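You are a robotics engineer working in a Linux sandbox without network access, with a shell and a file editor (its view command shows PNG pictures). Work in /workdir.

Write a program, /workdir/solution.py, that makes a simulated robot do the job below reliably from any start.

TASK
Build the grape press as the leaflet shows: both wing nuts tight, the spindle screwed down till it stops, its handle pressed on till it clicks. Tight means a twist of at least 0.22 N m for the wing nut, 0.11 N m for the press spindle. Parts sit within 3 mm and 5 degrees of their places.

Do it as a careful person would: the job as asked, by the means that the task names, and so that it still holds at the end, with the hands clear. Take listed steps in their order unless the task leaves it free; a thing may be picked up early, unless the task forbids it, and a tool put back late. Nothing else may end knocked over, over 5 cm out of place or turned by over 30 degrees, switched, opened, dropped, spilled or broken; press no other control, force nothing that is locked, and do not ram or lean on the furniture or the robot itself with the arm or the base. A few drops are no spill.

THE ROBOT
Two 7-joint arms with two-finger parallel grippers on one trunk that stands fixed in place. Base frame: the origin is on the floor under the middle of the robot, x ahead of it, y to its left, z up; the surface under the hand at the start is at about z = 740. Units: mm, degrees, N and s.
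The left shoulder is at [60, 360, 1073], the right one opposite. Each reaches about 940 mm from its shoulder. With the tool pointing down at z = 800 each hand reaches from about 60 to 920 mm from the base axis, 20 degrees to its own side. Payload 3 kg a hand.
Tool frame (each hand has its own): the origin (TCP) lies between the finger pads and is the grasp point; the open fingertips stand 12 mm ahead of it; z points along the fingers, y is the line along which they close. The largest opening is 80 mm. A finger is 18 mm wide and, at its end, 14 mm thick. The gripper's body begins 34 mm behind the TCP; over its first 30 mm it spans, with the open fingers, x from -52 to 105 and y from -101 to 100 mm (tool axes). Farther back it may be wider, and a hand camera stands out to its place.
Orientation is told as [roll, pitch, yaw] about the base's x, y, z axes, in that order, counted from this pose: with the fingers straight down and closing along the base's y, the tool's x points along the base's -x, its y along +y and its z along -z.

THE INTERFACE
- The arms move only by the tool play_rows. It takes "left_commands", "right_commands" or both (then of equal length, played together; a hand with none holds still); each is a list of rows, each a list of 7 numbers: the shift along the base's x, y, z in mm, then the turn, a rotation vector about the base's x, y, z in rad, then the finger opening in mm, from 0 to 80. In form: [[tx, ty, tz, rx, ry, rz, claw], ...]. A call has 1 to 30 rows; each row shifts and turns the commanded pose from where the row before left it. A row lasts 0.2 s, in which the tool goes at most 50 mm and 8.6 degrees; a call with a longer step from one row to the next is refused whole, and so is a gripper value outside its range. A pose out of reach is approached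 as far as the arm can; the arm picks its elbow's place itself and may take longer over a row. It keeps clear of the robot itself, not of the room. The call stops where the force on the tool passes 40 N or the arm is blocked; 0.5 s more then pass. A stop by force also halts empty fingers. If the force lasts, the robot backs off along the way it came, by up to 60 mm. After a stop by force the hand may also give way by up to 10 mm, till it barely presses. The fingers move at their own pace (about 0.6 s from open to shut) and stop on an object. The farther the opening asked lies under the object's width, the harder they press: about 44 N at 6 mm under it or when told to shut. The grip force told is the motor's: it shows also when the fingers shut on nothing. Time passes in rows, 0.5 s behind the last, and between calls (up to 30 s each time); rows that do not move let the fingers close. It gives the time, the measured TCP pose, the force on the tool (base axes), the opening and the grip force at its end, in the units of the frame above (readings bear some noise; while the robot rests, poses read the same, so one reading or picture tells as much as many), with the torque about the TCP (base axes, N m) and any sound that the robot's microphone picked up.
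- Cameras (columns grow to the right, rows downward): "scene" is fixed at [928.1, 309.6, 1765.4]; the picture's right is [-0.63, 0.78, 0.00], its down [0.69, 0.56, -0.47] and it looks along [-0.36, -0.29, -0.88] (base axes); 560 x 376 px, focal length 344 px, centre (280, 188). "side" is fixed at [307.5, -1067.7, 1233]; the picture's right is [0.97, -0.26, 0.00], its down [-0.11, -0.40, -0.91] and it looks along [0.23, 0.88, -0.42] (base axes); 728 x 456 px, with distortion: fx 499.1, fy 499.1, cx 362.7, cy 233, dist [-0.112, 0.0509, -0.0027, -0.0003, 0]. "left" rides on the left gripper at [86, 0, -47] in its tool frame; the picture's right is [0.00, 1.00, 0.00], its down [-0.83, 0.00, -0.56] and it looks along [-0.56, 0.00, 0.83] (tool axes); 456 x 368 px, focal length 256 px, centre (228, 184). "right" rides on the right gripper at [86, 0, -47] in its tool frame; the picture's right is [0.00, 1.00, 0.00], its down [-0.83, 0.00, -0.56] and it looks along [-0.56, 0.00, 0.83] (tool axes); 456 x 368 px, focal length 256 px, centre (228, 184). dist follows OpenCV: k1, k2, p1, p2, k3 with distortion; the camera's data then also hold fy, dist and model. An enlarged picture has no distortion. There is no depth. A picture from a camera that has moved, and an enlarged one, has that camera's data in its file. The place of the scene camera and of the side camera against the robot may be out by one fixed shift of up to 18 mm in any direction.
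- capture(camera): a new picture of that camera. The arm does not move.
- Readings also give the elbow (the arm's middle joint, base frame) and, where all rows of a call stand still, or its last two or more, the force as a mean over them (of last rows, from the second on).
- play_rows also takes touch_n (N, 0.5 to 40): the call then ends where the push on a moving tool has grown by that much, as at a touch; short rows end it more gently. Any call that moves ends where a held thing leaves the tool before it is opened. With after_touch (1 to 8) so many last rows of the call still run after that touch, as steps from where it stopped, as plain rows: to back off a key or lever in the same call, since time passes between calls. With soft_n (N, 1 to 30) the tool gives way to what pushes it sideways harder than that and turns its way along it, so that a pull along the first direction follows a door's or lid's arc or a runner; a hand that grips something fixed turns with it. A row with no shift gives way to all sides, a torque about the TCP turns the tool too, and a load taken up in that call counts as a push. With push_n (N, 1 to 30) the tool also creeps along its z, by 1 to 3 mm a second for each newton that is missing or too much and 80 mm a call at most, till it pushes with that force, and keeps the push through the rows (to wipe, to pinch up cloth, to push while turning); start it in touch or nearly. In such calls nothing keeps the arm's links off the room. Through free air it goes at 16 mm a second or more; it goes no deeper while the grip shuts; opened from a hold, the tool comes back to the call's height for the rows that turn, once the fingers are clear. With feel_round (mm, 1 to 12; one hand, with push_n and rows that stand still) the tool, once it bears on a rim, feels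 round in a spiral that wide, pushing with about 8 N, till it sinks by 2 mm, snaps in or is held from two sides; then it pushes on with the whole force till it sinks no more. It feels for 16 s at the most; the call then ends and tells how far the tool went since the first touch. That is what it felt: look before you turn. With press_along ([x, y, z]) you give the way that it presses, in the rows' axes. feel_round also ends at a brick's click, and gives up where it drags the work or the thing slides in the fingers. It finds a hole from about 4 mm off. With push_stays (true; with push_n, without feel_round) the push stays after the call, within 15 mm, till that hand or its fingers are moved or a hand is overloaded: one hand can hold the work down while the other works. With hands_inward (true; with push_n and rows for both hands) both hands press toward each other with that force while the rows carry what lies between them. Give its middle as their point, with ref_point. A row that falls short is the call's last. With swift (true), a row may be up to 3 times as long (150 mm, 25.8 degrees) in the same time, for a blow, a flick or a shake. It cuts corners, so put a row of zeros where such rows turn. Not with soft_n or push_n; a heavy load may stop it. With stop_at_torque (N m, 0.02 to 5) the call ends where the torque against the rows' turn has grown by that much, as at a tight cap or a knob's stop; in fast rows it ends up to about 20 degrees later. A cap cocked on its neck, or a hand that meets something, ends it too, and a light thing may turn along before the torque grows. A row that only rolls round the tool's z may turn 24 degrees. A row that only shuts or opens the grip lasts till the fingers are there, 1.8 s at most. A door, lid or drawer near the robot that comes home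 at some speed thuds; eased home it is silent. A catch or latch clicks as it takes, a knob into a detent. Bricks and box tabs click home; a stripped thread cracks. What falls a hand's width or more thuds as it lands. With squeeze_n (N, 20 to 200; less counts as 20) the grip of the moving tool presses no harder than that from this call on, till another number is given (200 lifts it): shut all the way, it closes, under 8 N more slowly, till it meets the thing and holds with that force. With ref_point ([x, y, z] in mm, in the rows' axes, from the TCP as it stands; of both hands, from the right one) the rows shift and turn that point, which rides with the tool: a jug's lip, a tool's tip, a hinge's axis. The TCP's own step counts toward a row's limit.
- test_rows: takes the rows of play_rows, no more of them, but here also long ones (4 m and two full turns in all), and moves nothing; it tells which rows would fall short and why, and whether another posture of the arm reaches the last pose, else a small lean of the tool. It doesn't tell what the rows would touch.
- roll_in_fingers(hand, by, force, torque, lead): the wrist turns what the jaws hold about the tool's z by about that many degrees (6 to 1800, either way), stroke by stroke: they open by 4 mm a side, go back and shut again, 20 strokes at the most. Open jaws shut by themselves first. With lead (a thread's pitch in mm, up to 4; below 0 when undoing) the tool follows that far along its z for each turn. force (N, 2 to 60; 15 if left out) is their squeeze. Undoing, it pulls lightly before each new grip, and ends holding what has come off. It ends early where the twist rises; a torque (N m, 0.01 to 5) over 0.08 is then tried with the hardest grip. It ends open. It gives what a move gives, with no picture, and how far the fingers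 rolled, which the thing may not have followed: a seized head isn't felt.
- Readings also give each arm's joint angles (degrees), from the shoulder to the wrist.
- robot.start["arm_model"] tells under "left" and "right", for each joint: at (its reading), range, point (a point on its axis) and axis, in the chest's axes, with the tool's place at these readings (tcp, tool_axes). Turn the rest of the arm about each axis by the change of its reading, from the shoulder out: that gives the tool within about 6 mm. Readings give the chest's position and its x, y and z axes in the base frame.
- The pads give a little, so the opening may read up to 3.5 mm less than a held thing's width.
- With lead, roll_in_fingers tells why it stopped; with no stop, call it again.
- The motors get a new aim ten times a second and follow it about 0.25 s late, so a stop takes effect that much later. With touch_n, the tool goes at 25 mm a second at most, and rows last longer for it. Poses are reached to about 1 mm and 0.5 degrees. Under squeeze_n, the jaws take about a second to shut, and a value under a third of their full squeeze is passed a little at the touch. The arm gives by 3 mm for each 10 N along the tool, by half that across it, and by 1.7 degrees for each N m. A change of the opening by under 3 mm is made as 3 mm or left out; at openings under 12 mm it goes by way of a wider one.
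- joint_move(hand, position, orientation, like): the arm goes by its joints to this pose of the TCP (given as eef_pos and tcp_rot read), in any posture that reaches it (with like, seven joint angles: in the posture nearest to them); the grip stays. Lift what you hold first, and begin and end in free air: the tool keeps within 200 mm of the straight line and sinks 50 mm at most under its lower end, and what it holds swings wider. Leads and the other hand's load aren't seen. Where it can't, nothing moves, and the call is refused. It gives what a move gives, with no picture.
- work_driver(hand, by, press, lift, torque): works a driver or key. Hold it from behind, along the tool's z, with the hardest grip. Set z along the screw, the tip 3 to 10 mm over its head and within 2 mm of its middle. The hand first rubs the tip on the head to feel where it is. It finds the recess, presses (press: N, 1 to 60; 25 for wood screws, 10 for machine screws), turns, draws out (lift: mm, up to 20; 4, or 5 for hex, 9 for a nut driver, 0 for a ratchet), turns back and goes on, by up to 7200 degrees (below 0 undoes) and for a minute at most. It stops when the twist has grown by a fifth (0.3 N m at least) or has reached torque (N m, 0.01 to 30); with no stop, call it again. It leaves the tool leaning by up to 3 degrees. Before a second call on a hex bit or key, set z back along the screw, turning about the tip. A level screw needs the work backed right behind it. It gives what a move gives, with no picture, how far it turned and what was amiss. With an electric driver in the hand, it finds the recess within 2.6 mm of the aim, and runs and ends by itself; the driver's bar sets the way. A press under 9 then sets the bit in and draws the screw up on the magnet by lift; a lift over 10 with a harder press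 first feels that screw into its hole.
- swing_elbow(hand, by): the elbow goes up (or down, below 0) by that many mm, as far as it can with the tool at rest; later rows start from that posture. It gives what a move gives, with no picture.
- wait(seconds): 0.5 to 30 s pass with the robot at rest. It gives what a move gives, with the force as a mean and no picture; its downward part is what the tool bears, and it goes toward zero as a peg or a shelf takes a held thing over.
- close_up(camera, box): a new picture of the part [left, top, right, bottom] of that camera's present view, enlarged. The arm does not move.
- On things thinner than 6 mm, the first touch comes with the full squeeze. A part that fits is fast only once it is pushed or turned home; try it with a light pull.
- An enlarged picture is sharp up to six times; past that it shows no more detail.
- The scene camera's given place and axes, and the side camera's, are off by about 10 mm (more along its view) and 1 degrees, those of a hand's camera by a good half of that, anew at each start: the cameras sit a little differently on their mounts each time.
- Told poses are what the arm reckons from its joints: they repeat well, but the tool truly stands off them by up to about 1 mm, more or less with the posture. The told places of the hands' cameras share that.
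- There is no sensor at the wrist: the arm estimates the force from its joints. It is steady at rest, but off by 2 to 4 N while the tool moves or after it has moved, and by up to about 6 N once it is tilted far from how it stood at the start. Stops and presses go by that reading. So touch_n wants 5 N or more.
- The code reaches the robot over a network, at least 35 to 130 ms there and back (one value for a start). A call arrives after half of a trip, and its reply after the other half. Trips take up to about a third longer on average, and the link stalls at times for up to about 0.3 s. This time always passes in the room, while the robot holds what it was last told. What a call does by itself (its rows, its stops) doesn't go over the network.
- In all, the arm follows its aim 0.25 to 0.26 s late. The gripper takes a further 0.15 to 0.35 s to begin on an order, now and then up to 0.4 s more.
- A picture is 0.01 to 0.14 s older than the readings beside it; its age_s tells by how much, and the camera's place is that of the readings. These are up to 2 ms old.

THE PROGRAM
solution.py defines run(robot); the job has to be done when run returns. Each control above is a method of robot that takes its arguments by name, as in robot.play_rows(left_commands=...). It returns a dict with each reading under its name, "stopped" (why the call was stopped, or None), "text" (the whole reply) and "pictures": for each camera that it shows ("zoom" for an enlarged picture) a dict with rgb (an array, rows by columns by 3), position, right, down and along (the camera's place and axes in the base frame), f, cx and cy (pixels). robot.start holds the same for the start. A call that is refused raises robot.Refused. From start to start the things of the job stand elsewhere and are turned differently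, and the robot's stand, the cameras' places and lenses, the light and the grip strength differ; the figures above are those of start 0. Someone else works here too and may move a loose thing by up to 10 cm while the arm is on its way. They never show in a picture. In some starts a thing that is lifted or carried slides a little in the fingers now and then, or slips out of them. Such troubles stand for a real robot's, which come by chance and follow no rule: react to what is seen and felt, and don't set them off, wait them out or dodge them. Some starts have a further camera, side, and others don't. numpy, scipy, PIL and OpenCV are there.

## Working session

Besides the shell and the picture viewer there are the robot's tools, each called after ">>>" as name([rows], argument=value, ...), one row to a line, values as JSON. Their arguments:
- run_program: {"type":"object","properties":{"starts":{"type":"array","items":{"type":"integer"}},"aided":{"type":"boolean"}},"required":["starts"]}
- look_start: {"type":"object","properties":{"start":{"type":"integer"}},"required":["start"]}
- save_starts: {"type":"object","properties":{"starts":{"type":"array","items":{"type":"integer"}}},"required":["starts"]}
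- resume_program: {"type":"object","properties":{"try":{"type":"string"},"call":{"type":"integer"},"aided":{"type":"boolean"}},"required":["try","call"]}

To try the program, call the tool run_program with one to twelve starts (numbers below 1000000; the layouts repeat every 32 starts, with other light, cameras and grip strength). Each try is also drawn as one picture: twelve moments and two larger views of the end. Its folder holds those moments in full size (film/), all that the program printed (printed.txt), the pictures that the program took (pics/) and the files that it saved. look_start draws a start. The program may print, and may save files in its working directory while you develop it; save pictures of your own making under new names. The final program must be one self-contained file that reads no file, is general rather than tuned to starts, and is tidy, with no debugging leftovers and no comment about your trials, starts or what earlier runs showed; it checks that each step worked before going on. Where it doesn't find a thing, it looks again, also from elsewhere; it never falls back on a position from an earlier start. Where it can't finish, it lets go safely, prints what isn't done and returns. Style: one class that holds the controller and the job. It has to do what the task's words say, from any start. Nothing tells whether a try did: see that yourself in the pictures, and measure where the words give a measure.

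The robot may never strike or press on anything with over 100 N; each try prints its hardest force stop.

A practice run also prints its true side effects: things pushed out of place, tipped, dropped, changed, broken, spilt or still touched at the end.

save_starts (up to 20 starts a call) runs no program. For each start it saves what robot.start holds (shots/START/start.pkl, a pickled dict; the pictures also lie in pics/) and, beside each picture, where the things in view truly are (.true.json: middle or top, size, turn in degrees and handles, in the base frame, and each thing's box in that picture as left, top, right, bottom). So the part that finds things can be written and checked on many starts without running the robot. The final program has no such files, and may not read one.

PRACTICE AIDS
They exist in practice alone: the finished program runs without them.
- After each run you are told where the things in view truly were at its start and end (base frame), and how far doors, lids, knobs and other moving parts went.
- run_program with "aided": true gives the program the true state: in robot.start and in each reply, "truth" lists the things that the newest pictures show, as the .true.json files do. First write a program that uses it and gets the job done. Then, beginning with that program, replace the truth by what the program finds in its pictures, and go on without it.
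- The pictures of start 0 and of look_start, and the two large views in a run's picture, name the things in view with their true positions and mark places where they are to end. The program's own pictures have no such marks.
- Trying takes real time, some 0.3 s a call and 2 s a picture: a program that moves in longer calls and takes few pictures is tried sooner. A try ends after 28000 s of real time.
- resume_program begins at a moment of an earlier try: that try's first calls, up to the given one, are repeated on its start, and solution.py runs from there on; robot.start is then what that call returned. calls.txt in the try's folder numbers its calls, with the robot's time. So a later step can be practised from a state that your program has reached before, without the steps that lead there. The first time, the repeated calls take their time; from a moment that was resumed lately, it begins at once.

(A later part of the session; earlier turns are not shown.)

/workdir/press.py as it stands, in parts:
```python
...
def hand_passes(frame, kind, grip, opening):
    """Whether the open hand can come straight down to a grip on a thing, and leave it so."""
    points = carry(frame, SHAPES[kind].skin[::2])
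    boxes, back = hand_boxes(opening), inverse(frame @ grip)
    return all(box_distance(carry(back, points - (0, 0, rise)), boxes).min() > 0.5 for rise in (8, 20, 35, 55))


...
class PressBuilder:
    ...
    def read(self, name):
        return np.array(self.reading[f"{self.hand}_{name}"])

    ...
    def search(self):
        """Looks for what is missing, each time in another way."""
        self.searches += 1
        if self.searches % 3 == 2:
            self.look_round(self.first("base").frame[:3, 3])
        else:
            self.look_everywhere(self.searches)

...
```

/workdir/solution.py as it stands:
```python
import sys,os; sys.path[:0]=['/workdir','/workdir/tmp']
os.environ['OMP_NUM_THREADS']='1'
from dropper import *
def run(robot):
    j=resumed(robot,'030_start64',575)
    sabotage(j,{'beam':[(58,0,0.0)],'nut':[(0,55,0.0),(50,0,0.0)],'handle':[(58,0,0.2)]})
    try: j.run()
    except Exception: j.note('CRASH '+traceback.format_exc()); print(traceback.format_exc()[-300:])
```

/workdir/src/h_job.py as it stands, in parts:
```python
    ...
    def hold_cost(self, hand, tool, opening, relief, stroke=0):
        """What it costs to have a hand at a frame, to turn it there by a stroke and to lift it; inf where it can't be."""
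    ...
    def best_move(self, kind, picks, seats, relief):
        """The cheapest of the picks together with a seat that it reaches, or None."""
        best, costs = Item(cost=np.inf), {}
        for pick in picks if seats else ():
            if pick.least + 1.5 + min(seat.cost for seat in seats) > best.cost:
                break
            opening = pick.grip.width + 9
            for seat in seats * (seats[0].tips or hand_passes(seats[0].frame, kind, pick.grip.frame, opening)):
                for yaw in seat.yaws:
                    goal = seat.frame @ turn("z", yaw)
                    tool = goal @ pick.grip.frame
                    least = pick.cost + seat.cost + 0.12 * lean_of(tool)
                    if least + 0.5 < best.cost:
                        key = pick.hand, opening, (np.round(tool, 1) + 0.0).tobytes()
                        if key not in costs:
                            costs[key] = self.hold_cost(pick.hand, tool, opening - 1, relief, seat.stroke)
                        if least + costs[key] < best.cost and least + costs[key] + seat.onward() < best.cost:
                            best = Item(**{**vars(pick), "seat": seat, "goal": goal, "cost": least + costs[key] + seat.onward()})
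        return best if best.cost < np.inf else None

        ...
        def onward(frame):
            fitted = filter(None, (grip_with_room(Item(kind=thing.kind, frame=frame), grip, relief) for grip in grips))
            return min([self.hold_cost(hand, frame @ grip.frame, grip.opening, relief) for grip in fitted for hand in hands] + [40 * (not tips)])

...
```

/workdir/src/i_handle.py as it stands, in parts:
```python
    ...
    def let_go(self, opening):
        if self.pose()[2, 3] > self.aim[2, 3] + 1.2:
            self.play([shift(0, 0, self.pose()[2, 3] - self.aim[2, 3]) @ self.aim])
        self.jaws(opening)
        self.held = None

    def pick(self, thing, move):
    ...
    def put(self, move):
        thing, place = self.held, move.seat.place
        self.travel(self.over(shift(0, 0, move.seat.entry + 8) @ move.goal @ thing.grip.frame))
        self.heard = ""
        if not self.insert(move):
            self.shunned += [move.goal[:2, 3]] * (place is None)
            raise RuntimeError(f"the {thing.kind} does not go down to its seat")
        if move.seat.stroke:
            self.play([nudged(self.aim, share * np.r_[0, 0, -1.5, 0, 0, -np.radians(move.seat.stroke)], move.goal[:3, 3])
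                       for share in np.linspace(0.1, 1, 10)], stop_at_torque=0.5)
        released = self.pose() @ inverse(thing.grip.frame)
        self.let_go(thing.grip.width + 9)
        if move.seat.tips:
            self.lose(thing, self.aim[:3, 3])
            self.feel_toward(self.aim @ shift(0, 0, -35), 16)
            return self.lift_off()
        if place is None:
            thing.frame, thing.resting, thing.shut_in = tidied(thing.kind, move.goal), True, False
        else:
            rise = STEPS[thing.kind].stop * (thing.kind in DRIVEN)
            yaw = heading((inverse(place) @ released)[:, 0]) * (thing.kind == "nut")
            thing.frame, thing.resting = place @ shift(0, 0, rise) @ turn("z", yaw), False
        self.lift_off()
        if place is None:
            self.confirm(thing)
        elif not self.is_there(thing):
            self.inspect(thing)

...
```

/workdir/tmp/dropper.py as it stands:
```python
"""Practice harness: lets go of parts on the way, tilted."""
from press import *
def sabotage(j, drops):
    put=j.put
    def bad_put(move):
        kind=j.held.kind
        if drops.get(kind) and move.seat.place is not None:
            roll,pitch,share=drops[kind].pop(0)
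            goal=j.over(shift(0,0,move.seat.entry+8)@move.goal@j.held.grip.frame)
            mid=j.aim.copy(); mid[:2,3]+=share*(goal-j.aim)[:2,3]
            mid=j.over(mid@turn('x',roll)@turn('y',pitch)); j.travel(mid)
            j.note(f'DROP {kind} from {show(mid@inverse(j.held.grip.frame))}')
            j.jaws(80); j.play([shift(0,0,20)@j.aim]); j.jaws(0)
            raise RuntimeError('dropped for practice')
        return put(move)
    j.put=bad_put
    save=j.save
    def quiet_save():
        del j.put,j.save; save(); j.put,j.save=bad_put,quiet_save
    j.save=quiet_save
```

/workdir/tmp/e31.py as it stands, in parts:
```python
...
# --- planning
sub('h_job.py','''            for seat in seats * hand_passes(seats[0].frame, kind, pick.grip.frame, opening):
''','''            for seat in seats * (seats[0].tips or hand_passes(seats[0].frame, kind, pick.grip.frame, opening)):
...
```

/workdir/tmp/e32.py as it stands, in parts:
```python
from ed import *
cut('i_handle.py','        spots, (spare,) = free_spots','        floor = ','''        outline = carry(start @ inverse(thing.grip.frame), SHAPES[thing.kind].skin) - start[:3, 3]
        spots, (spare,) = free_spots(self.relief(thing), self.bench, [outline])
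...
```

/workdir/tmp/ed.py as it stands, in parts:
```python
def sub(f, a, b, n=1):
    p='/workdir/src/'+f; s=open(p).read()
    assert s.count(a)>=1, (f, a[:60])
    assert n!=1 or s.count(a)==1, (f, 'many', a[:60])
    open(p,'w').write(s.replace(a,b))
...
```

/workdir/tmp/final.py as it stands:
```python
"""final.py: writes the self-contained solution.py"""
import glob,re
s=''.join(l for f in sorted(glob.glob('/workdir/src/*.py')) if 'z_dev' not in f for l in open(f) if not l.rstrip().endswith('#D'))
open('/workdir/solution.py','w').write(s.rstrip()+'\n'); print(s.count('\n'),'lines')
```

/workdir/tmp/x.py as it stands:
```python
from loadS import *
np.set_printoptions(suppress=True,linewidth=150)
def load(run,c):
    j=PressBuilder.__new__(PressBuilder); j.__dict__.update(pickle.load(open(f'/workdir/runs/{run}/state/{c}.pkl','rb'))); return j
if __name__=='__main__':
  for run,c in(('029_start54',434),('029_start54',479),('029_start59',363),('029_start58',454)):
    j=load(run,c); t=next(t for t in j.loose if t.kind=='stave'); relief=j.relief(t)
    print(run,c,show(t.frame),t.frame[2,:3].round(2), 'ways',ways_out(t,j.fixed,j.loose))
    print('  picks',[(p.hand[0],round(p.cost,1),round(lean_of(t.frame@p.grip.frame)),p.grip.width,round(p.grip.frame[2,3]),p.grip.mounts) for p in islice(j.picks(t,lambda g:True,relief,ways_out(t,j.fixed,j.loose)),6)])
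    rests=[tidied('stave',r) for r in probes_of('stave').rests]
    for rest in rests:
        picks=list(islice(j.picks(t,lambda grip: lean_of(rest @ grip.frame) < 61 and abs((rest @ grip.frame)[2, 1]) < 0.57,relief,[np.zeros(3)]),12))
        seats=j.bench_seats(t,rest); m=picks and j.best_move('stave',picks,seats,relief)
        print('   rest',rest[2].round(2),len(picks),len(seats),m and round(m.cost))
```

```bash
cd /workdir/tmp; cat ed.py; cat plan1.py; cat sm.py; cat rests.py
```

```text
def sub(f, a, b, n=1):
    p='/workdir/src/'+f; s=open(p).read()
    assert s.count(a)>=1, (f, a[:60])
    assert n!=1 or s.count(a)==1, (f, 'many', a[:60])
    open(p,'w').write(s.replace(a,b))
def cut(f, a, b, new):
    """replace from a up to (not including) b"""
    p='/workdir/src/'+f; s=open(p).read()
    i=s.index(a); j=s.index(b,i+1) if b else len(s)
    open(p,'w').write(s[:i]+new+s[j:])
from loadS import *
class R: pass
import glob
def make(n):
    d=sorted(glob.glob(f'/workdir/runs/*_start{n}/state'))[-1]; f=min(glob.glob(d+'/*.pkl'),key=lambda f:int(f.split('/')[-1][:-4]))
    j=PressBuilder.__new__(PressBuilder); j.__dict__.update(pickle.load(open(f,'rb'))); j.balks=[]; j.shunned=[]
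    return j
def draw(j,name,marks=()):
    r=relief_of(j.things())[0]; im=cv2.applyColorMap(np.uint8(np.clip((r-740)*1.3,0,255)),cv2.COLORMAP_TURBO)
    for mark in marks: c=cells_of(middle_of(mark)[None]); cv2.circle(im,(int(c[1][0]),int(c[0][0])),20,(255,255,255),1)
    lo,hi=np.array(cells_of(j.bench)).T
    cv2.imwrite(name,im[lo[0]:hi[0],lo[1]:hi[1]][::-1,::-1])
if __name__=='__main__':
  for n in map(int,sys.argv[1:]):
    j=make(n); out=[]; T=time.time()
    for kind in STEPS:
        for _ in range(16):
            c=[t for t in j.loose if t.kind==kind]
            if not c: break
            t=time.time(); o=j.next_move(kind); t=time.time()-t
            if not o:
                out.append(kind+' NONE'+show(inverse(j.first('base').frame)@c[0].frame)); draw(j,f'none{n}{kind}.png',c); pickle.dump((j.fixed,j.loose),open(f'none{n}{kind}.pkl','wb'))
                j.forget(c[0]); j.fixed.append(Item(kind=kind,frame=j.open_places(kind)[0])); continue
            thing,m=o; j.hand=m.hand; thing.moves+=1
            if m.seat is None:
                out.append(thing.kind+' DRAG%s lean %d (%.0fs)'%(m.slide.round().tolist(),lean_of(thing.frame@m.grip.frame),t)); thing.frame=shift(m.slide)@thing.frame; thing.shut_in=None; continue
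            final=m.seat.place is not None
            s=thing.kind[:3]+('' if final else '>')+' %s%d/%d'%(m.hand[0].upper(),lean_of(thing.frame@m.grip.frame),lean_of(m.goal@m.grip.frame))+('c%d'%m.cost if m.cost>(15 if final else 30) else '')+('(%.0fs)'%t if t>14 else '')+('s%d'%np.linalg.norm(m.slide) if m.slide.any() else '')
            thing.frame=tidied(thing.kind,m.goal); thing.resting=True; thing.shut_in=False
            if final: j.forget(thing); j.fixed.append(thing); thing.frame=m.seat.place
            if s[5:] not in('0/0','7/7','14/14','15/15'): out.append(s)
        else: out.append('LOOP')
    print(n,'%.0fs'%(time.time()-T),'; '.join(out),flush=True)
"""sm.py RUNPREFIX [pattern]: summary of logs"""
import sys,glob,re
pat=re.compile(sys.argv[2] if len(sys.argv)>2 else 'TROUBLE|CRASH|Error|FELT|DRAG|gone')
for d in sorted(glob.glob(f'/workdir/runs/{sys.argv[1]}*'),key=lambda d:int(d.split('start')[-1])):
    L=open(d+'/log.txt').read().split('\n'); n=int(d.split('start')[-1])
    print('##',d.split('/')[-1],'L%d'%(n%32),'mounted',sum('MOUNTED' in l for l in L),'|',open(d+'/printed.txt').read().strip()[-80:].replace('\n',' '))
    last=None;k=0;out=0
    for l in L:
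        if pat.search(l):
            l=re.sub(r'stopped in row \d+ \((\w+) hand\): ',r'\1 ',l); l=re.sub(r'(; the commanded pose[^@]*| \(the readings[^@]*)',' ',l)
            key=l.split(' ',2)[-1]
            if key==last: k+=1; continue
            if k: print('   x',k)
            k=0; last=key; out+=1
            if out<=int(sys.argv[3] if len(sys.argv)>3 else 10): print('  ',l[:170])
    if k: print('   x',k)
"""rests.py KIND... : can the planner mount a part from each of its rests?"""
from x import *
import glob
def state_due(run,kind):
    for f in sorted(glob.glob(f'/workdir/runs/{run}/state/*.pkl'),key=lambda f:-int(f.split('/')[-1][:-4])):
        j=load(run,f.split('/')[-1][:-4])
        if j.due()==kind and not j.held: return j
def chain(j,kind,n=6):
    out=[]
    for _ in range(n):
        o=j.next_move(kind)
        if not o: return out+['NONE']
        thing,m=o; j.hand=m.hand; thing.moves+=1
        if m.seat is None: out.append('DRAG'); thing.frame=shift(m.slide)@thing.frame; thing.shut_in=None; continue
        out.append('%s w%d %d/%d c%d>t%d'%(m.hand[0],m.grip.width,lean_of(thing.frame@m.grip.frame),lean_of(m.goal@m.grip.frame),m.cost,tilt_of(m.goal)))
        if m.seat.tips:
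            e=lying(kind,roll_out(kind,-m.goal[2,:3])); out[-1]+=' drop%d TIP>t%d'%(carry(m.goal,SHAPES[kind].corners)[:,2].min()-BENCH_Z+.01,tilt_of(e)); m.goal=shift(*m.goal[:2,3],BENCH_Z)@turn('z',33)@min((r@turn('z',a) for r in probes_of(kind).rests for a in (0,180)),key=lambda r:-r[2,:3]@e[2,:3])
        if m.seat.place is not None: return out+['OK']
        thing.frame=tidied(thing.kind,m.goal); thing.resting=True; thing.shut_in=False
    return out+['LOOP']
if __name__=='__main__':
  for kind in sys.argv[1:]:
    for rest in probes_of(kind).rests:
        h=np.ptp(carry(rest,SHAPES[kind].corners)[:,2])
        print(kind,'rest z-row',rest[2,:3].round(2),'tilt %.0f height %.0f'%(tilt_of(rest),h),flush=True)
        for (x,y,yaw) in ((480,-300,20),(700,-330,140))[:int(os.environ.get('N',2))]:
            j=state_due('030_start64',kind); t=next(t for t in j.loose if t.kind==kind); j.loose=[t]; j.fixed=[f for f in j.fixed if f.kind not in('stand',)]
            t.frame=tidied(kind,shift(x,y,BENCH_Z)@turn('z',yaw)@rest); t.resting=True; t.shut_in=None; T=time.time()
            print('     ',chain(j,kind),'%.0fs'%(time.time()-T),flush=True)
```

```bash
cd /workdir/tmp; cat > e40.py <<'EOF'
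from ed import *
sub('h_job.py','''            opening = pick.grip.width + 9
            for seat in seats * (seats[0].tips or hand_passes(seats[0].frame, kind, pick.grip.frame, opening)):
''','''            for seat in seats * (seats[0].tips or hand_passes(seats[0].frame, kind, pick.grip.frame, pick.grip.width + 9)):
''')
sub('h_job.py','''                        key = pick.hand, opening, (np.round(tool, 1) + 0.0).tobytes()
                        if key not in costs:
                            costs[key] = self.hold_cost(pick.hand, tool, opening - 1, relief, seat.stroke)
                        if least + costs[key] < best.cost and least + costs[key] + seat.onward() < best.cost:
                            best = Item(**{**vars(pick), "seat": seat, "goal": goal, "cost": least + costs[key] + seat.onward()})
''','''                        release = pick.grip.width + (35 if seat.tips and abs(tool[2, 1]) < 0.1 else 9)
                        key = pick.hand, release, (np.round(tool, 1) + 0.0).tobytes()
                        if key not in costs:
                            costs[key] = self.hold_cost(pick.hand, tool, release - 1, relief, seat.stroke)
                        cost = least + costs[key]
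                        if cost < best.cost and cost + seat.onward() < best.cost:
                            best = Item(**{**vars(pick), "seat": seat, "goal": goal, "release": release, "cost": cost + seat.onward()})
''')
sub('i_handle.py','''        self.let_go(thing.grip.width + 9)
        if move.seat.tips:''','''        self.let_go(move.release)
        if move.seat.tips:''')
s=open('/workdir/src/a_geom.py').read()
doc='''"""Builds the grape press of the leaflet.

The hand cameras are calibrated on the press base, and every part is found by laying a model of its
edges on their pictures.  The parts then go on in the leaflet's order: staves, ram, hoop, sleeves, beam,
wing nuts, spindle, handle.  For each one a planner picks a hand and a grip, and first moves the part, or
what is in its way, where no grip would serve.  Each pick, seat, thread and click is checked; what slips
or has been moved is looked for again.
"""

'''
if not s.startswith('"""'): open('/workdir/src/a_geom.py','w').write(doc+s)
EOF
python e40.py; cd ..; python -c "import dev"; cd tmp; export OMP_NUM_THREADS=1; ls -d ../runs/0{27,28,29,30}_* | sed 's/.*start//' | tr '\n' ' '; (timeout 550 python plan1.py 66 68 69 81 88 > p1.txt 2>&1 &) ; timeout 550 python plan1.py 42 46 49 54 57 58 59 > p2.txt 2>&1; cat p1.txt p2.txt
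```

```text
33 40 41 42 43 44 45 46 47 48 49 50 51 52 53 54 55 56 57 58 59 60 61 62 63 64 65 66 67 68 69 81 88 66 22s sta> L30/59c39; spi> R32/32; spi R30/52; han> R22/22
68 25s spindle DRAG[23.0, 9.0, 0.0] lean 0 (5s); spi> R30/30c30; sta> L7/7; spi R38/45; han R0/0c15
69 1s nut> R14/58; nut R20/7; spi R30/52
81 52s sta R22/22c24; sta> R30/30; sta> L22/22c43; sta> R30/59; nut R7/7c18; spi> R0/0; spi R30/52; han> R22/22
88 31s nut> R7/7; sta L0/0c15; sta R15/15c15; sta R7/7c15; sle R22/22c25; nut> L30/30; spi R33/52c29
42 28s beam DRAG[-23.0, 9.0, 0.0] lean 0 (6s); sta R22/22; sta L15/15s8; sta> R37/52c33; bea> R15/15s8; spi L30/52
46 25s sta L0/0s8; sta> L13/7; sta> L37/52; nut> R29/29; spi R38/45c17; han R1/0
49 53s sta R22/22c24; sta> R29/29; sta> L22/22c43; sta> R30/59; nut R7/7c18; spi> R0/0; spi R30/52; han> R22/22
54 28s sle> R0/0; nut> R45/45c59; sta> L0/0; sta> L30/59; ram L7/7s16; spi> R1/21; spi R30/52
57 22s nut> R14/14; sta R22/22; spi> R0/0; sle R22/22c17; nut L7/7c19; spi R30/52
58 39s sta> L0/0; sta> R14/15c30; sta> R30/59; spi> R2/0; spi R30/52; han> R22/22s8
59 23s sta R22/22; sta> L14/14; sta> L7/7; sta> L30/59; sle L22/22c16; spi R53/29c15; han R3/0
```

```bash
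cd /workdir; python tmp/final.py; cat > tmp/unused.py <<'EOF'
import ast,collections,builtins
src=open('/workdir/solution.py').read(); t=ast.parse(src)
use=collections.Counter()
for n in ast.walk(t):
    if isinstance(n,ast.Name) and isinstance(n.ctx,ast.Load): use[n.id]+=1
    if isinstance(n,ast.Attribute) and isinstance(n.ctx,ast.Load): use[n.attr]+=1
for n in ast.walk(t):
    if isinstance(n,(ast.FunctionDef,ast.ClassDef)) and not use[n.name]: print('unused def',n.name)
    if isinstance(n,(ast.Import,ast.ImportFrom)):
        for a in n.names:
            if not use[a.asname or a.name]: print('unused import',a.name)
    if isinstance(n,ast.Name) and isinstance(n.ctx,ast.Store) and not use[n.id] and n.id!='_': print('unused name',n.id,n.lineno)
    if isinstance(n,ast.Attribute) and isinstance(n.ctx,ast.Store) and not use[n.attr]: print('unused attr',n.attr,n.lineno)
    if isinstance(n,ast.Call) and getattr(n.func,'id','')=='Item':
        for k in n.keywords:
            if k.arg and not use[k.arg]: print('unused field',k.arg,n.lineno)
    if isinstance(n,ast.FunctionDef):
        loads={m.id for m in ast.walk(n) if isinstance(m,ast.Name) and isinstance(m.ctx,ast.Load)}
        for m in ast.walk(n):
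            if isinstance(m,ast.Name) and isinstance(m.ctx,ast.Store) and m.id not in loads and m.id!='_': print('unused local',n.name,m.id)
        for a in n.args.args:
            if a.arg not in loads: print('unused arg',n.name,a.arg)
print('longest',max(map(len,src.split('\n'))), sum(len(l)>130 for l in src.split('\n')))
import re; print([l for l in src.split('\n') if re.search(r'self\.(note|keep|save|trace)\(|open\(|pickle|truth',l)])
EOF
python tmp/unused.py; python -c "import solution"; head -22 solution.py
```

```text
2138 lines
unused def __init__
longest 145 26
[]
"""Builds the grape press of the leaflet.

The hand cameras are calibrated on the press base, and every part is found by laying a model of its
edges on their pictures.  The parts then go on in the leaflet's order: staves, ram, hoop, sleeves, beam,
wing nuts, spindle, handle.  For each one a planner picks a hand and a grip, and first moves the part, or
what is in its way, where no grip would serve.  Each pick, seat, thread and click is checked; what slips
or has been moved is looked for again.
"""

from contextlib import suppress
from functools import cache, partial
from itertools import islice, product
from types import SimpleNamespace as Item

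import cv2
import numpy as np
from scipy import ndimage
from scipy.spatial import ConvexHull, cKDTree
from scipy.spatial.transform import Rotation

# Rigid frames are 4 x 4 matrices; lengths are in mm, angles in degrees.
```

>>> run_program(starts=[70,71,72,73,74,75,76,77,78,79,80,82])

```text
start 70: the program ran to its end; ended at 1495 s after 981 calls; force stops 0; side effects: none; picture: runs/033_start70/film.png
truly, at the start (base frame, mm): oak stave middle [220.0, 180.0, 787.0], turned 4.0 degrees; oak stave middle [426.0, 153.0, 787.0], turned -129.0 degrees; oak stave middle [473.0, 201.0, 787.0], turned 139.0 degrees; oak stave middle [538.0, 151.0, 787.0], turned -43.0 degrees; oak stave middle [450.0, 331.0, 787.0], turned -14.0 degrees; oak stave middle [484.0, 404.0, 787.0], turned 149.0 degrees; oak stave middle [282.0, 334.0, 787.0], turned 77.0 degrees; oak stave middle [243.0, -77.0, 787.0], turned 114.0 degrees; wooden ram middle [332.0, -32.0, 781.0], turned 64.0 degrees; iron hoop middle [644.0, -110.0, 748.0], turned -14.0 degrees; spacer sleeve middle [402.0, -392.0, 758.0], turned 138.0 degrees; spacer sleeve middle [605.0, -324.0, 758.0], turned -61.0 degrees; oak crossbeam middle [262.0, -270.0, 752.0], turned -90.0 degrees; wing nut middle [212.0, -225.0, 750.0], turned -103.0 degrees; wing nut middle [416.0, -208.0, 750.0], turned 77.0 degrees; press spindle middle [561.0, -195.0, 758.0], turned 24.0 degrees
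truly, at the end (base frame, mm): oak stave middle [418.0, 46.0, 829.0], turned -158.0 degrees; oak stave middle [456.0, -47.0, 829.0], turned -157.0 degrees; oak stave middle [391.0, 19.0, 829.0], turned 67.0 degrees; oak stave middle [456.0, 46.0, 829.0], turned -22.0 degrees; oak stave middle [483.0, 19.0, 829.0], turned -68.0 degrees; oak stave middle [391.0, -19.0, 829.0], turned 112.0 degrees; oak stave middle [418.0, -46.0, 829.0], turned 157.0 degrees; oak stave middle [483.0, -20.0, 829.0], turned 68.0 degrees; wooden ram middle [437.0, -1.0, 845.0], turned -56.0 degrees; iron hoop middle [437.0, 0.0, 869.0], turned 90.0 degrees; spacer sleeve middle [436.0, -98.0, 873.0], turned 72.0 degrees; spacer sleeve middle [437.0, 98.0, 873.0], turned -69.0 degrees; oak crossbeam middle [437.0, 0.0, 903.0], turned 90.0 degrees; wing nut middle [437.0, -98.0, 919.0], turned 16.0 degrees; wing nut middle [437.0, 98.0, 919.0], turned -164.0 degrees; press spindle middle [437.0, 0.0, 930.0], turned 14.0 degrees
The press is built.

start 71: the program ran to its end; ended at 3975 s after 2423 calls; force stops 0; side effects: none; picture: runs/033_start71/film.png
truly, at the start (base frame, mm): oak stave middle [615.0, 340.0, 787.0], turned 154.0 degrees; oak stave middle [686.0, 163.0, 747.0], turned -86.0 degrees; oak stave middle [361.0, 91.0, 787.0], turned 12.0 degrees; oak stave middle [341.0, 171.0, 787.0], turned -69.0 degrees; oak stave middle [581.0, 504.0, 787.0], turned -31.0 degrees; oak stave middle [617.0, 431.0, 787.0], turned 121.0 degrees; oak stave middle [352.0, 316.0, 787.0], turned -85.0 degrees; oak stave middle [413.0, 530.0, 787.0], turned -28.0 degrees; wooden ram middle [680.0, 246.0, 781.0], turned -4.0 degrees; iron hoop middle [674.0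, -89.0, 748.0], turned 117.0 degrees; spacer sleeve middle [507.0, 234.0, 758.0], turned -67.0 degrees; spacer sleeve middle [396.0, 17.0, 758.0], turned -176.0 degrees; oak crossbeam middle [410.0, -168.0, 752.0], turned -101.0 degrees; wing nut middle [501.0, -93.0, 750.0], turned 124.0 degrees; wing nut middle [347.0, -7.0, 750.0], turned -50.0 degrees; press spindle middle [682.0, -359.0, 751.0], turned -150.0 degrees
truly, at the end (base frame, mm): oak stave middle [491.0, 119.0, 829.0], turned -112.0 degrees; oak stave middle [556.0, 54.0, 829.0], turned 22.0 degrees; oak stave middle [583.0, 119.0, 829.0], turned 113.0 degrees; oak stave middle [518.0, 54.0, 829.0], turned -23.0 degrees; oak stave middle [583.0, 80.0, 829.0], turned -113.0 degrees; oak stave middle [491.0, 80.0, 829.0], turned 113.0 degrees; oak stave middle [517.0, 146.0, 829.0], turned -158.0 degrees; oak stave middle [556.0, 146.0, 829.0], turned -22.0 degrees; wooden ram middle [536.0, 100.0, 845.0], turned 25.0 degrees; iron hoop middle [537.0, 100.0, 869.0], turned 90.0 degrees; spacer sleeve middle [537.0, 2.0, 873.0], turned 53.0 degrees; spacer sleeve middle [538.0, 198.0, 873.0], turned 83.0 degrees; oak crossbeam middle [538.0, 100.0, 903.0], turned -90.0 degrees; wing nut middle [537.0, 2.0, 919.0], turned -15.0 degrees; wing nut middle [537.0, 198.0, 919.0], turned -35.0 degrees; press spindle middle [538.0, 100.0, 930.0], turned -30.0 degrees
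Not done: handle

start 72: the program ran to its end; ended at 1552 s after 1024 calls; force stops 0; side effects: none; picture: runs/033_start72/film.png
truly, at the start (base frame, mm): oak stave middle [370.0, -36.0, 787.0], turned 166.0 degrees; oak stave middle [415.0, 33.0, 787.0], turned 72.0 degrees; oak stave middle [435.0, -54.0, 787.0], turned -158.0 degrees; oak stave middle [343.0, 185.0, 787.0], turned 1.0 degrees; oak stave middle [612.0, 206.0, 787.0], turned -170.0 degrees; oak stave middle [505.0, 36.0, 787.0], turned 38.0 degrees; oak stave middle [369.0, 330.0, 787.0], turned -158.0 degrees; oak stave middle [642.0, 249.0, 787.0], turned -22.0 degrees; wooden ram middle [642.0, 99.0, 781.0], turned 175.0 degrees; iron hoop middle [754.0, -164.0, 748.0], turned 168.0 degrees; spacer sleeve middle [466.0, -498.0, 758.0], turned 139.0 degrees; spacer sleeve middle [441.0, -150.0, 758.0], turned 0.0 degrees; oak crossbeam middle [355.0, -313.0, 752.0], turned 80.0 degrees; wing nut middle [568.0, -566.0, 750.0], turned -81.0 degrees; wing nut middle [337.0, -121.0, 750.0], turned 79.0 degrees; press spindle middle [681.0, -476.0, 751.0], turned -28.0 degrees
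truly, at the end (base frame, mm): oak stave middle [518.0, -54.0, 829.0], turned -158.0 degrees; oak stave middle [491.0, -119.0, 829.0], turned -68.0 degrees; oak stave middle [518.0, -146.0, 829.0], turned 157.0 degrees; oak stave middle [584.0, -81.0, 829.0], turned -67.0 degrees; oak stave middle [491.0, -81.0, 829.0], turned 68.0 degrees; oak stave middle [556.0, -146.0, 829.0], turned -157.0 degrees; oak stave middle [556.0, -53.0, 829.0], turned 157.0 degrees; oak stave middle [583.0, -119.0, 830.0], turned -113.0 degrees; wooden ram middle [537.0, -99.0, 845.0], turned 100.0 degrees; iron hoop middle [537.0, -100.0, 869.0], turned -90.0 degrees; spacer sleeve middle [537.0, -3.0, 873.0], turned -11.0 degrees; spacer sleeve middle [538.0, -198.0, 873.0], turned -151.0 degrees; oak crossbeam middle [537.0, -100.0, 903.0], turned 90.0 degrees; wing nut middle [537.0, -2.0, 919.0], turned -108.0 degrees; wing nut middle [537.0, -198.0, 919.0], turned -21.0 degrees; press spindle middle [537.0, -100.0, 930.0], turned -45.0 degrees
The press is built.

start 73: the program ran to its end; ended at 1351 s after 930 calls; force stops 0; side effects: none; picture: runs/033_start73/film.png
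truly, at the start (base frame, mm): oak stave middle [586.0, 424.0, 787.0], turned -163.0 degrees; oak stave middle [670.0, 405.0, 787.0], turned 97.0 degrees; oak stave middle [454.0, 333.0, 787.0], turned 36.0 degrees; oak stave middle [734.0, 129.0, 787.0], turned 12.0 degrees; oak stave middle [493.0, 52.0, 787.0], turned -18.0 degrees; oak stave middle [756.0, 318.0, 787.0], turned 144.0 degrees; oak stave middle [430.0, 281.0, 787.0], turned 45.0 degrees; oak stave middle [795.0, -40.0, 787.0], turned -16.0 degrees; wooden ram middle [722.0, 215.0, 781.0], turned 109.0 degrees; iron hoop middle [813.0, -247.0, 748.0], turned -34.0 degrees; spacer sleeve middle [745.0, 21.0, 758.0], turned -77.0 degrees; spacer sleeve middle [612.0, -270.0, 758.0], turned 128.0 degrees; oak crossbeam middle [455.0, -306.0, 752.0], turned 78.0 degrees; wing nut middle [498.0, -53.0, 750.0], turned -30.0 degrees; wing nut middle [629.0, -177.0, 750.0], turned 74.0 degrees; press spindle middle [716.0, -168.0, 751.0], turned -15.0 degrees
truly, at the end (base frame, mm): oak stave middle [618.0, 46.0, 829.0], turned 23.0 degrees; oak stave middle [656.0, -47.0, 829.0], turned 22.0 degrees; oak stave middle [618.0, -46.0, 829.0], turned -23.0 degrees; oak stave middle [656.0, 46.0, 829.0], turned -22.0 degrees; oak stave middle [683.0, 19.0, 829.0], turned 112.0 degrees; oak stave middle [683.0, -19.0, 829.0], turned 67.0 degrees; oak stave middle [591.0, 19.0, 830.0], turned 68.0 degrees; oak stave middle [591.0, -19.0, 830.0], turned 112.0 degrees; wooden ram middle [636.0, -1.0, 845.0], turned -42.0 degrees; iron hoop middle [637.0, 0.0, 869.0], turned 90.0 degrees; spacer sleeve middle [637.0, 97.0, 873.0], turned 2.0 degrees; spacer sleeve middle [638.0, -99.0, 873.0], turned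 -22.0 degrees; oak crossbeam middle [638.0, 0.0, 903.0], turned 90.0 degrees; wing nut middle [637.0, -98.0, 919.0], turned -19.0 degrees; wing nut middle [637.0, 98.0, 919.0], turned -158.0 degrees; press spindle middle [638.0, 0.0, 930.0], turned -104.0 degrees
The press is built.

start 74: the program ran to its end; ended at 1866 s after 1272 calls; force stops 0; side effects: none; picture: runs/033_start74/film.png
truly, at the start (base frame, mm): oak stave middle [552.0, 308.0, 787.0], turned 49.0 degrees; oak stave middle [720.0, 210.0, 787.0], turned -34.0 degrees; oak stave middle [462.0, 257.0, 799.0], turned 46.0 degrees; oak stave middle [340.0, 187.0, 747.0], turned -83.0 degrees; oak stave middle [468.0, 441.0, 787.0], turned 154.0 degrees; oak stave middle [513.0, 158.0, 787.0], turned -21.0 degrees; oak stave middle [621.0, 51.0, 787.0], turned -157.0 degrees; oak stave middle [683.0, -53.0, 787.0], turned 67.0 degrees; wooden ram middle [612.0, 193.0, 781.0], turned 126.0 degrees; iron hoop middle [549.0, -222.0, 748.0], turned -5.0 degrees; spacer sleeve middle [369.0, 5.0, 758.0], turned 159.0 degrees; spacer sleeve middle [701.0, -413.0, 758.0], turned 39.0 degrees; oak crossbeam middle [431.0, 28.0, 752.0], turned 91.0 degrees; wing nut middle [357.0, 111.0, 750.0], turned -81.0 degrees; wing nut middle [349.0, -60.0, 750.0], turned -94.0 degrees; press spindle middle [343.0, -251.0, 751.0], turned 114.0 degrees
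truly, at the end (base frame, mm): oak stave middle [491.0, 19.0, 829.0], turned -112.0 degrees; oak stave middle [491.0, -20.0, 830.0], turned -67.0 degrees; oak stave middle [583.0, 19.0, 829.0], turned 112.0 degrees; oak stave middle [518.0, -46.0, 829.0], turned -23.0 degrees; oak stave middle [518.0, 46.0, 829.0], turned 22.0 degrees; oak stave middle [556.0, -47.0, 829.0], turned 22.0 degrees; oak stave middle [556.0, 46.0, 829.0], turned 157.0 degrees; oak stave middle [583.0, -19.0, 829.0], turned 67.0 degrees; wooden ram middle [537.0, 0.0, 845.0], turned 141.0 degrees; iron hoop middle [538.0, 0.0, 869.0], turned 90.0 degrees; spacer sleeve middle [537.0, 98.0, 873.0], turned 160.0 degrees; spacer sleeve middle [538.0, -98.0, 873.0], turned 37.0 degrees; oak crossbeam middle [538.0, 0.0, 903.0], turned 90.0 degrees; wing nut middle [537.0, 98.0, 919.0], turned -17.0 degrees; wing nut middle [537.0, -98.0, 919.0], turned -108.0 degrees; press spindle middle [538.0, 0.0, 930.0], turned 30.0 degrees
The press is built.

start 75: the program ran to its end; ended at 1423 s after 980 calls; force stops 0; side effects: none; picture: runs/033_start75/film.png
truly, at the start (base frame, mm): oak stave middle [600.0, 213.0, 787.0], turned -179.0 degrees; oak stave middle [527.0, 342.0, 747.0], turned -91.0 degrees; oak stave middle [517.0, 219.0, 787.0], turned 81.0 degrees; oak stave middle [403.0, 185.0, 787.0], turned -61.0 degrees; oak stave middle [538.0, 431.0, 747.0], turned 105.0 degrees; oak stave middle [444.0, 478.0, 787.0], turned 27.0 degrees; oak stave middle [582.0, 271.0, 787.0], turned 155.0 degrees; oak stave middle [601.0, 155.0, 787.0], turned -124.0 degrees; wooden ram middle [633.0, 2.0, 781.0], turned -24.0 degrees; iron hoop middle [568.0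, -190.0, 748.0], turned -3.0 degrees; spacer sleeve middle [459.0, -81.0, 758.0], turned 31.0 degrees; spacer sleeve middle [360.0, -350.0, 758.0], turned 54.0 degrees; oak crossbeam middle [326.0, -169.0, 752.0], turned -98.0 degrees; wing nut middle [443.0, -318.0, 750.0], turned -6.0 degrees; wing nut middle [332.0, 88.0, 750.0], turned 15.0 degrees; press spindle middle [620.0, -95.0, 751.0], turned -126.0 degrees
truly, at the end (base frame, mm): oak stave middle [441.0, 69.0, 829.0], turned -112.0 degrees; oak stave middle [467.0, 96.0, 829.0], turned 22.0 degrees; oak stave middle [506.0, 96.0, 829.0], turned -23.0 degrees; oak stave middle [533.0, 69.0, 830.0], turned -67.0 degrees; oak stave middle [468.0, 3.0, 829.0], turned 157.0 degrees; oak stave middle [440.0, 31.0, 829.0], turned -68.0 degrees; oak stave middle [533.0, 31.0, 829.0], turned 67.0 degrees; oak stave middle [506.0, 4.0, 829.0], turned -157.0 degrees; wooden ram middle [486.0, 50.0, 845.0], turned 127.0 degrees; iron hoop middle [487.0, 50.0, 869.0], turned 90.0 degrees; spacer sleeve middle [487.0, 148.0, 873.0], turned 51.0 degrees; spacer sleeve middle [486.0, -48.0, 873.0], turned -97.0 degrees; oak crossbeam middle [488.0, 50.0, 903.0], turned -90.0 degrees; wing nut middle [487.0, -48.0, 919.0], turned -165.0 degrees; wing nut middle [487.0, 148.0, 919.0], turned -169.0 degrees; press spindle middle [488.0, 50.0, 930.0], turned -29.0 degrees
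The press is built.

start 76: the program ran to its end; ended at 1741 s after 1230 calls; force stops 0; side effects: none; picture: runs/033_start76/film.png
truly, at the start (base frame, mm): oak stave middle [487.0, 290.0, 787.0], turned 162.0 degrees; oak stave middle [430.0, 104.0, 787.0], turned 140.0 degrees; oak stave middle [406.0, 162.0, 787.0], turned 107.0 degrees; oak stave middle [483.0, -210.0, 787.0], turned -7.0 degrees; oak stave middle [763.0, 89.0, 787.0], turned -138.0 degrees; oak stave middle [532.0, -4.0, 787.0], turned 3.0 degrees; oak stave middle [464.0, 248.0, 787.0], turned 169.0 degrees; oak stave middle [695.0, 42.0, 747.0], turned 93.0 degrees; wooden ram middle [470.0, -105.0, 781.0], turned 104.0 degrees; iron hoop middle [747.0, -326.0, 748.0], turned 15.0 degrees; spacer sleeve middle [733.0, -616.0, 758.0], turned 57.0 degrees; spacer sleeve middle [694.0, -497.0, 758.0], turned 78.0 degrees; oak crossbeam middle [382.0, -381.0, 752.0], turned -91.0 degrees; wing nut middle [525.0, -343.0, 750.0], turned 94.0 degrees; wing nut middle [452.0, -507.0, 750.0], turned -177.0 degrees; press spindle middle [732.0, -398.0, 758.0], turned -92.0 degrees
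truly, at the end (base frame, mm): oak stave middle [568.0, -196.0, 829.0], turned 157.0 degrees; oak stave middle [541.0, -131.0, 829.0], turned -113.0 degrees; oak stave middle [633.0, -131.0, 829.0], turned 112.0 degrees; oak stave middle [606.0, -104.0, 829.0], turned 157.0 degrees; oak stave middle [541.0, -169.0, 829.0], turned 112.0 degrees; oak stave middle [568.0, -104.0, 829.0], turned 23.0 degrees; oak stave middle [606.0, -196.0, 829.0], turned 22.0 degrees; oak stave middle [633.0, -169.0, 830.0], turned -112.0 degrees; wooden ram middle [587.0, -151.0, 845.0], turned -46.0 degrees; iron hoop middle [588.0, -150.0, 869.0], turned 90.0 degrees; spacer sleeve middle [587.0, -53.0, 873.0], turned -97.0 degrees; spacer sleeve middle [587.0, -249.0, 873.0], turned 136.0 degrees; oak crossbeam middle [587.0, -151.0, 903.0], turned -90.0 degrees; wing nut middle [587.0, -52.0, 919.0], turned 62.0 degrees; wing nut middle [587.0, -248.0, 919.0], turned 158.0 degrees; press spindle middle [587.0, -151.0, 930.0], turned 75.0 degrees
The press is built.

start 77: the program ran to its end; ended at 1454 s after 981 calls; force stops 0; side effects: none; picture: runs/033_start77/film.png
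truly, at the start (base frame, mm): oak stave middle [557.0, 191.0, 787.0], turned -41.0 degrees; oak stave middle [436.0, 61.0, 787.0], turned -166.0 degrees; oak stave middle [624.0, 179.0, 787.0], turned 3.0 degrees; oak stave middle [551.0, 259.0, 787.0], turned 41.0 degrees; oak stave middle [565.0, 331.0, 787.0], turned -50.0 degrees; oak stave middle [382.0, 157.0, 787.0], turned -26.0 degrees; oak stave middle [383.0, 287.0, 787.0], turned 171.0 degrees; oak stave middle [504.0, 67.0, 787.0], turned 22.0 degrees; wooden ram middle [670.0, -91.0, 781.0], turned -63.0 degrees; iron hoop middle [698.0, -259.0, 748.0], turned 7.0 degrees; spacer sleeve middle [363.0, -92.0, 758.0], turned 91.0 degrees; spacer sleeve middle [555.0, -570.0, 758.0], turned -175.0 degrees; oak crossbeam middle [413.0, -236.0, 752.0], turned 107.0 degrees; wing nut middle [604.0, -396.0, 750.0], turned -71.0 degrees; wing nut middle [383.0, -472.0, 750.0], turned -147.0 degrees; press spindle middle [776.0, -184.0, 751.0], turned -3.0 degrees
truly, at the end (base frame, mm): oak stave middle [583.0, -120.0, 829.0], turned -112.0 degrees; oak stave middle [491.0, -81.0, 829.0], turned -113.0 degrees; oak stave middle [491.0, -119.0, 829.0], turned -68.0 degrees; oak stave middle [556.0, -54.0, 829.0], turned -23.0 degrees; oak stave middle [518.0, -54.0, 829.0], turned -158.0 degrees; oak stave middle [583.0, -81.0, 830.0], turned 113.0 degrees; oak stave middle [556.0, -146.0, 830.0], turned -158.0 degrees; oak stave middle [518.0, -146.0, 829.0], turned -23.0 degrees; wooden ram middle [537.0, -99.0, 845.0], turned -138.0 degrees; iron hoop middle [536.0, -100.0, 869.0], turned 90.0 degrees; spacer sleeve middle [537.0, -197.0, 873.0], turned -70.0 degrees; spacer sleeve middle [538.0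, -2.0, 873.0], turned -176.0 degrees; oak crossbeam middle [537.0, -100.0, 903.0], turned 90.0 degrees; wing nut middle [537.0, -2.0, 919.0], turned -109.0 degrees; wing nut middle [537.0, -198.0, 919.0], turned -149.0 degrees; press spindle middle [537.0, -100.0, 930.0], turned -15.0 degrees
The press is built.

start 78: the program ran to its end; ended at 1525 s after 1036 calls; force stops 0; side effects: none; picture: runs/033_start78/film.png
truly, at the start (base frame, mm): oak stave middle [399.0, 427.0, 787.0], turned -58.0 degrees; oak stave middle [616.0, 375.0, 752.0], turned -61.0 degrees; oak stave middle [676.0, 40.0, 787.0], turned 87.0 degrees; oak stave middle [502.0, 368.0, 799.0], turned 28.0 degrees; oak stave middle [677.0, 257.0, 787.0], turned -115.0 degrees; oak stave middle [364.0, 177.0, 787.0], turned -85.0 degrees; oak stave middle [723.0, 136.0, 787.0], turned 132.0 degrees; oak stave middle [548.0, 499.0, 787.0], turned 37.0 degrees; wooden ram middle [683.0, 405.0, 781.0], turned 53.0 degrees; iron hoop middle [739.0, -162.0, 748.0], turned -36.0 degrees; spacer sleeve middle [459.0, 144.0, 758.0], turned -35.0 degrees; spacer sleeve middle [688.0, -352.0, 758.0], turned -131.0 degrees; oak crossbeam middle [438.0, -319.0, 752.0], turned -93.0 degrees; wing nut middle [562.0, -94.0, 750.0], turned -89.0 degrees; wing nut middle [504.0, -227.0, 750.0], turned -158.0 degrees; press spindle middle [603.0, -405.0, 751.0], turned -124.0 degrees
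truly, at the end (base frame, mm): oak stave middle [606.0, 3.0, 829.0], turned 23.0 degrees; oak stave middle [568.0, 3.0, 829.0], turned 158.0 degrees; oak stave middle [633.0, 30.0, 829.0], turned 68.0 degrees; oak stave middle [568.0, 96.0, 829.0], turned -158.0 degrees; oak stave middle [541.0, 69.0, 829.0], turned 68.0 degrees; oak stave middle [633.0, 69.0, 829.0], turned -68.0 degrees; oak stave middle [541.0, 31.0, 829.0], turned 112.0 degrees; oak stave middle [606.0, 96.0, 829.0], turned -23.0 degrees; wooden ram middle [587.0, 51.0, 845.0], turned -97.0 degrees; iron hoop middle [586.0, 50.0, 869.0], turned -90.0 degrees; spacer sleeve middle [588.0, -49.0, 873.0], turned 175.0 degrees; spacer sleeve middle [586.0, 148.0, 873.0], turned -131.0 degrees; oak crossbeam middle [587.0, 50.0, 903.0], turned -90.0 degrees; wing nut middle [587.0, 148.0, 919.0], turned -106.0 degrees; wing nut middle [587.0, -48.0, 919.0], turned 163.0 degrees; press spindle middle [587.0, 50.0, 930.0], turned -30.0 degrees
The press is built.

start 79: the program ran to its end; ended at 1471 s after 1046 calls; force stops 0; side effects: none; picture: runs/033_start79/film.png
truly, at the start (base frame, mm): oak stave middle [427.0, 40.0, 787.0], turned 137.0 degrees; oak stave middle [326.0, 83.0, 787.0], turned 87.0 degrees; oak stave middle [655.0, 42.0, 787.0], turned 95.0 degrees; oak stave middle [679.0, -45.0, 787.0], turned 109.0 degrees; oak stave middle [700.0, 117.0, 787.0], turned 151.0 degrees; oak stave middle [306.0, -40.0, 787.0], turned 93.0 degrees; oak stave middle [567.0, 328.0, 787.0], turned 102.0 degrees; oak stave middle [576.0, 197.0, 787.0], turned -158.0 degrees; wooden ram middle [609.0, 118.0, 781.0], turned -93.0 degrees; iron hoop middle [737.0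, -301.0, 748.0], turned 38.0 degrees; spacer sleeve middle [360.0, -404.0, 758.0], turned -162.0 degrees; spacer sleeve middle [343.0, -125.0, 758.0], turned -89.0 degrees; oak crossbeam middle [410.0, -210.0, 752.0], turned 88.0 degrees; wing nut middle [337.0, -255.0, 750.0], turned -166.0 degrees; wing nut middle [436.0, -524.0, 750.0], turned -45.0 degrees; press spindle middle [802.0, -276.0, 759.0], turned 110.0 degrees
truly, at the end (base frame, mm): oak stave middle [491.0, -81.0, 829.0], turned -112.0 degrees; oak stave middle [556.0, -146.0, 829.0], turned 22.0 degrees; oak stave middle [518.0, -146.0, 829.0], turned 157.0 degrees; oak stave middle [491.0, -119.0, 830.0], turned 113.0 degrees; oak stave middle [518.0, -54.0, 829.0], turned -158.0 degrees; oak stave middle [556.0, -54.0, 829.0], turned 158.0 degrees; oak stave middle [584.0, -119.0, 829.0], turned 68.0 degrees; oak stave middle [583.0, -81.0, 830.0], turned -68.0 degrees; wooden ram middle [537.0, -100.0, 845.0], turned -169.0 degrees; iron hoop middle [537.0, -100.0, 869.0], turned -90.0 degrees; spacer sleeve middle [537.0, -2.0, 873.0], turned 47.0 degrees; spacer sleeve middle [537.0, -198.0, 873.0], turned -89.0 degrees; oak crossbeam middle [537.0, -100.0, 903.0], turned 90.0 degrees; wing nut middle [537.0, -198.0, 919.0], turned 167.0 degrees; wing nut middle [537.0, -2.0, 919.0], turned -14.0 degrees; press spindle middle [537.0, -100.0, 930.0], turned 45.0 degrees
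The press is built.

start 80: the program ran to its end; ended at 1375 s after 919 calls; force stops 0; side effects: none; picture: runs/033_start80/film.png
truly, at the start (base frame, mm): oak stave middle [421.0, 197.0, 787.0], turned 1.0 degrees; oak stave middle [454.0, 10.0, 787.0], turned 143.0 degrees; oak stave middle [522.0, -22.0, 787.0], turned 79.0 degrees; oak stave middle [596.0, 427.0, 787.0], turned -59.0 degrees; oak stave middle [743.0, 90.0, 787.0], turned -10.0 degrees; oak stave middle [595.0, 146.0, 787.0], turned 98.0 degrees; oak stave middle [682.0, 373.0, 787.0], turned 2.0 degrees; oak stave middle [664.0, 241.0, 787.0], turned 126.0 degrees; wooden ram middle [762.0, 307.0, 781.0], turned 76.0 degrees; iron hoop middle [857.0, -144.0, 748.0], turned -8.0 degrees; spacer sleeve middle [517.0, 44.0, 758.0], turned 120.0 degrees; spacer sleeve middle [700.0, -168.0, 758.0], turned 61.0 degrees; oak crossbeam middle [446.0, -286.0, 752.0], turned -95.0 degrees; wing nut middle [633.0, -228.0, 750.0], turned -143.0 degrees; wing nut middle [524.0, -163.0, 750.0], turned -8.0 degrees; press spindle middle [731.0, -461.0, 751.0], turned -167.0 degrees
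truly, at the end (base frame, mm): oak stave middle [683.0, 19.0, 829.0], turned -67.0 degrees; oak stave middle [591.0, 19.0, 829.0], turned -112.0 degrees; oak stave middle [618.0, -46.0, 829.0], turned -23.0 degrees; oak stave middle [591.0, -20.0, 829.0], turned -68.0 degrees; oak stave middle [618.0, 46.0, 829.0], turned -158.0 degrees; oak stave middle [656.0, -46.0, 829.0], turned 22.0 degrees; oak stave middle [656.0, 46.0, 829.0], turned 157.0 degrees; oak stave middle [683.0, -20.0, 829.0], turned 67.0 degrees; wooden ram middle [636.0, 0.0, 845.0], turned 91.0 degrees; iron hoop middle [637.0, -1.0, 869.0], turned -90.0 degrees; spacer sleeve middle [636.0, 98.0, 873.0], turned 111.0 degrees; spacer sleeve middle [637.0, -99.0, 873.0], turned -81.0 degrees; oak crossbeam middle [637.0, -1.0, 903.0], turned -90.0 degrees; wing nut middle [637.0, -98.0, 919.0], turned 165.0 degrees; wing nut middle [637.0, 98.0, 919.0], turned -16.0 degrees; press spindle middle [637.0, -1.0, 930.0], turned 75.0 degrees
The press is built.

start 82: the program ran to its end; ended at 1442 s after 963 calls; force stops 0; side effects: none; picture: runs/033_start82/film.png
truly, at the start (base frame, mm): oak stave middle [338.0, 136.0, 787.0], turned -114.0 degrees; oak stave middle [656.0, 18.0, 787.0], turned 151.0 degrees; oak stave middle [315.0, 4.0, 787.0], turned 5.0 degrees; oak stave middle [438.0, 351.0, 787.0], turned -43.0 degrees; oak stave middle [325.0, 64.0, 787.0], turned -74.0 degrees; oak stave middle [654.0, 223.0, 787.0], turned -12.0 degrees; oak stave middle [645.0, 97.0, 787.0], turned -173.0 degrees; oak stave middle [433.0, 217.0, 799.0], turned -170.0 degrees; wooden ram middle [663.0, -61.0, 781.0], turned 75.0 degrees; iron hoop middle [695.0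, -318.0, 748.0], turned 15.0 degrees; spacer sleeve middle [485.0, -320.0, 758.0], turned 43.0 degrees; spacer sleeve middle [492.0, -399.0, 758.0], turned 32.0 degrees; oak crossbeam middle [359.0, -368.0, 752.0], turned -87.0 degrees; wing nut middle [411.0, -125.0, 750.0], turned -119.0 degrees; wing nut middle [384.0, -193.0, 750.0], turned 122.0 degrees; press spindle middle [655.0, -301.0, 759.0], turned 7.0 degrees
truly, at the end (base frame, mm): oak stave middle [491.0, -81.0, 829.0], turned -112.0 degrees; oak stave middle [491.0, -119.0, 829.0], turned 113.0 degrees; oak stave middle [518.0, -146.0, 829.0], turned 157.0 degrees; oak stave middle [556.0, -54.0, 829.0], turned -23.0 degrees; oak stave middle [518.0, -54.0, 829.0], turned 22.0 degrees; oak stave middle [583.0, -120.0, 829.0], turned -112.0 degrees; oak stave middle [584.0, -81.0, 829.0], turned -67.0 degrees; oak stave middle [556.0, -146.0, 829.0], turned -158.0 degrees; wooden ram middle [537.0, -100.0, 845.0], turned 121.0 degrees; iron hoop middle [537.0, -101.0, 869.0], turned 90.0 degrees; spacer sleeve middle [537.0, -198.0, 873.0], turned -33.0 degrees; spacer sleeve middle [537.0, -2.0, 873.0], turned 38.0 degrees; oak crossbeam middle [537.0, -101.0, 903.0], turned -90.0 degrees; wing nut middle [537.0, -2.0, 919.0], turned -165.0 degrees; wing nut middle [537.0, -198.0, 919.0], turned -112.0 degrees; press spindle middle [537.0, -101.0, 930.0], turned 3.0 degrees
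The press is built.
```

```bash
cd /workdir; cp solution.py tmp/solution_033.py; ls runs/033_start71 runs/033_start71/film; ls runs/033_start71/pics | wc -l; tail -5 runs/033_start71/calls.txt | cut -c1-300; df -h /workdir | tail -1
```

```text
runs/033_start71:
calls.txt
film
film.png
pics
printed.txt
solution.py

runs/033_start71/film:
00_0s.png
01_82s.png
02_142s.png
03_333s.png
04_654s.png
05_1006s.png
06_1237s.png
07_1696s.png
08_2354s.png
09_3078s.png
10_3421s.png
11_3975s.png
2336
2419 3971.3 s play_rows
2420 3972.3 s play_rows
2421 3973.1 s play_rows
2422 3974.4 s swing_elbow
2423 3975.2 s play_rows
/dev/vda        252G   25G   58G  30% /
```

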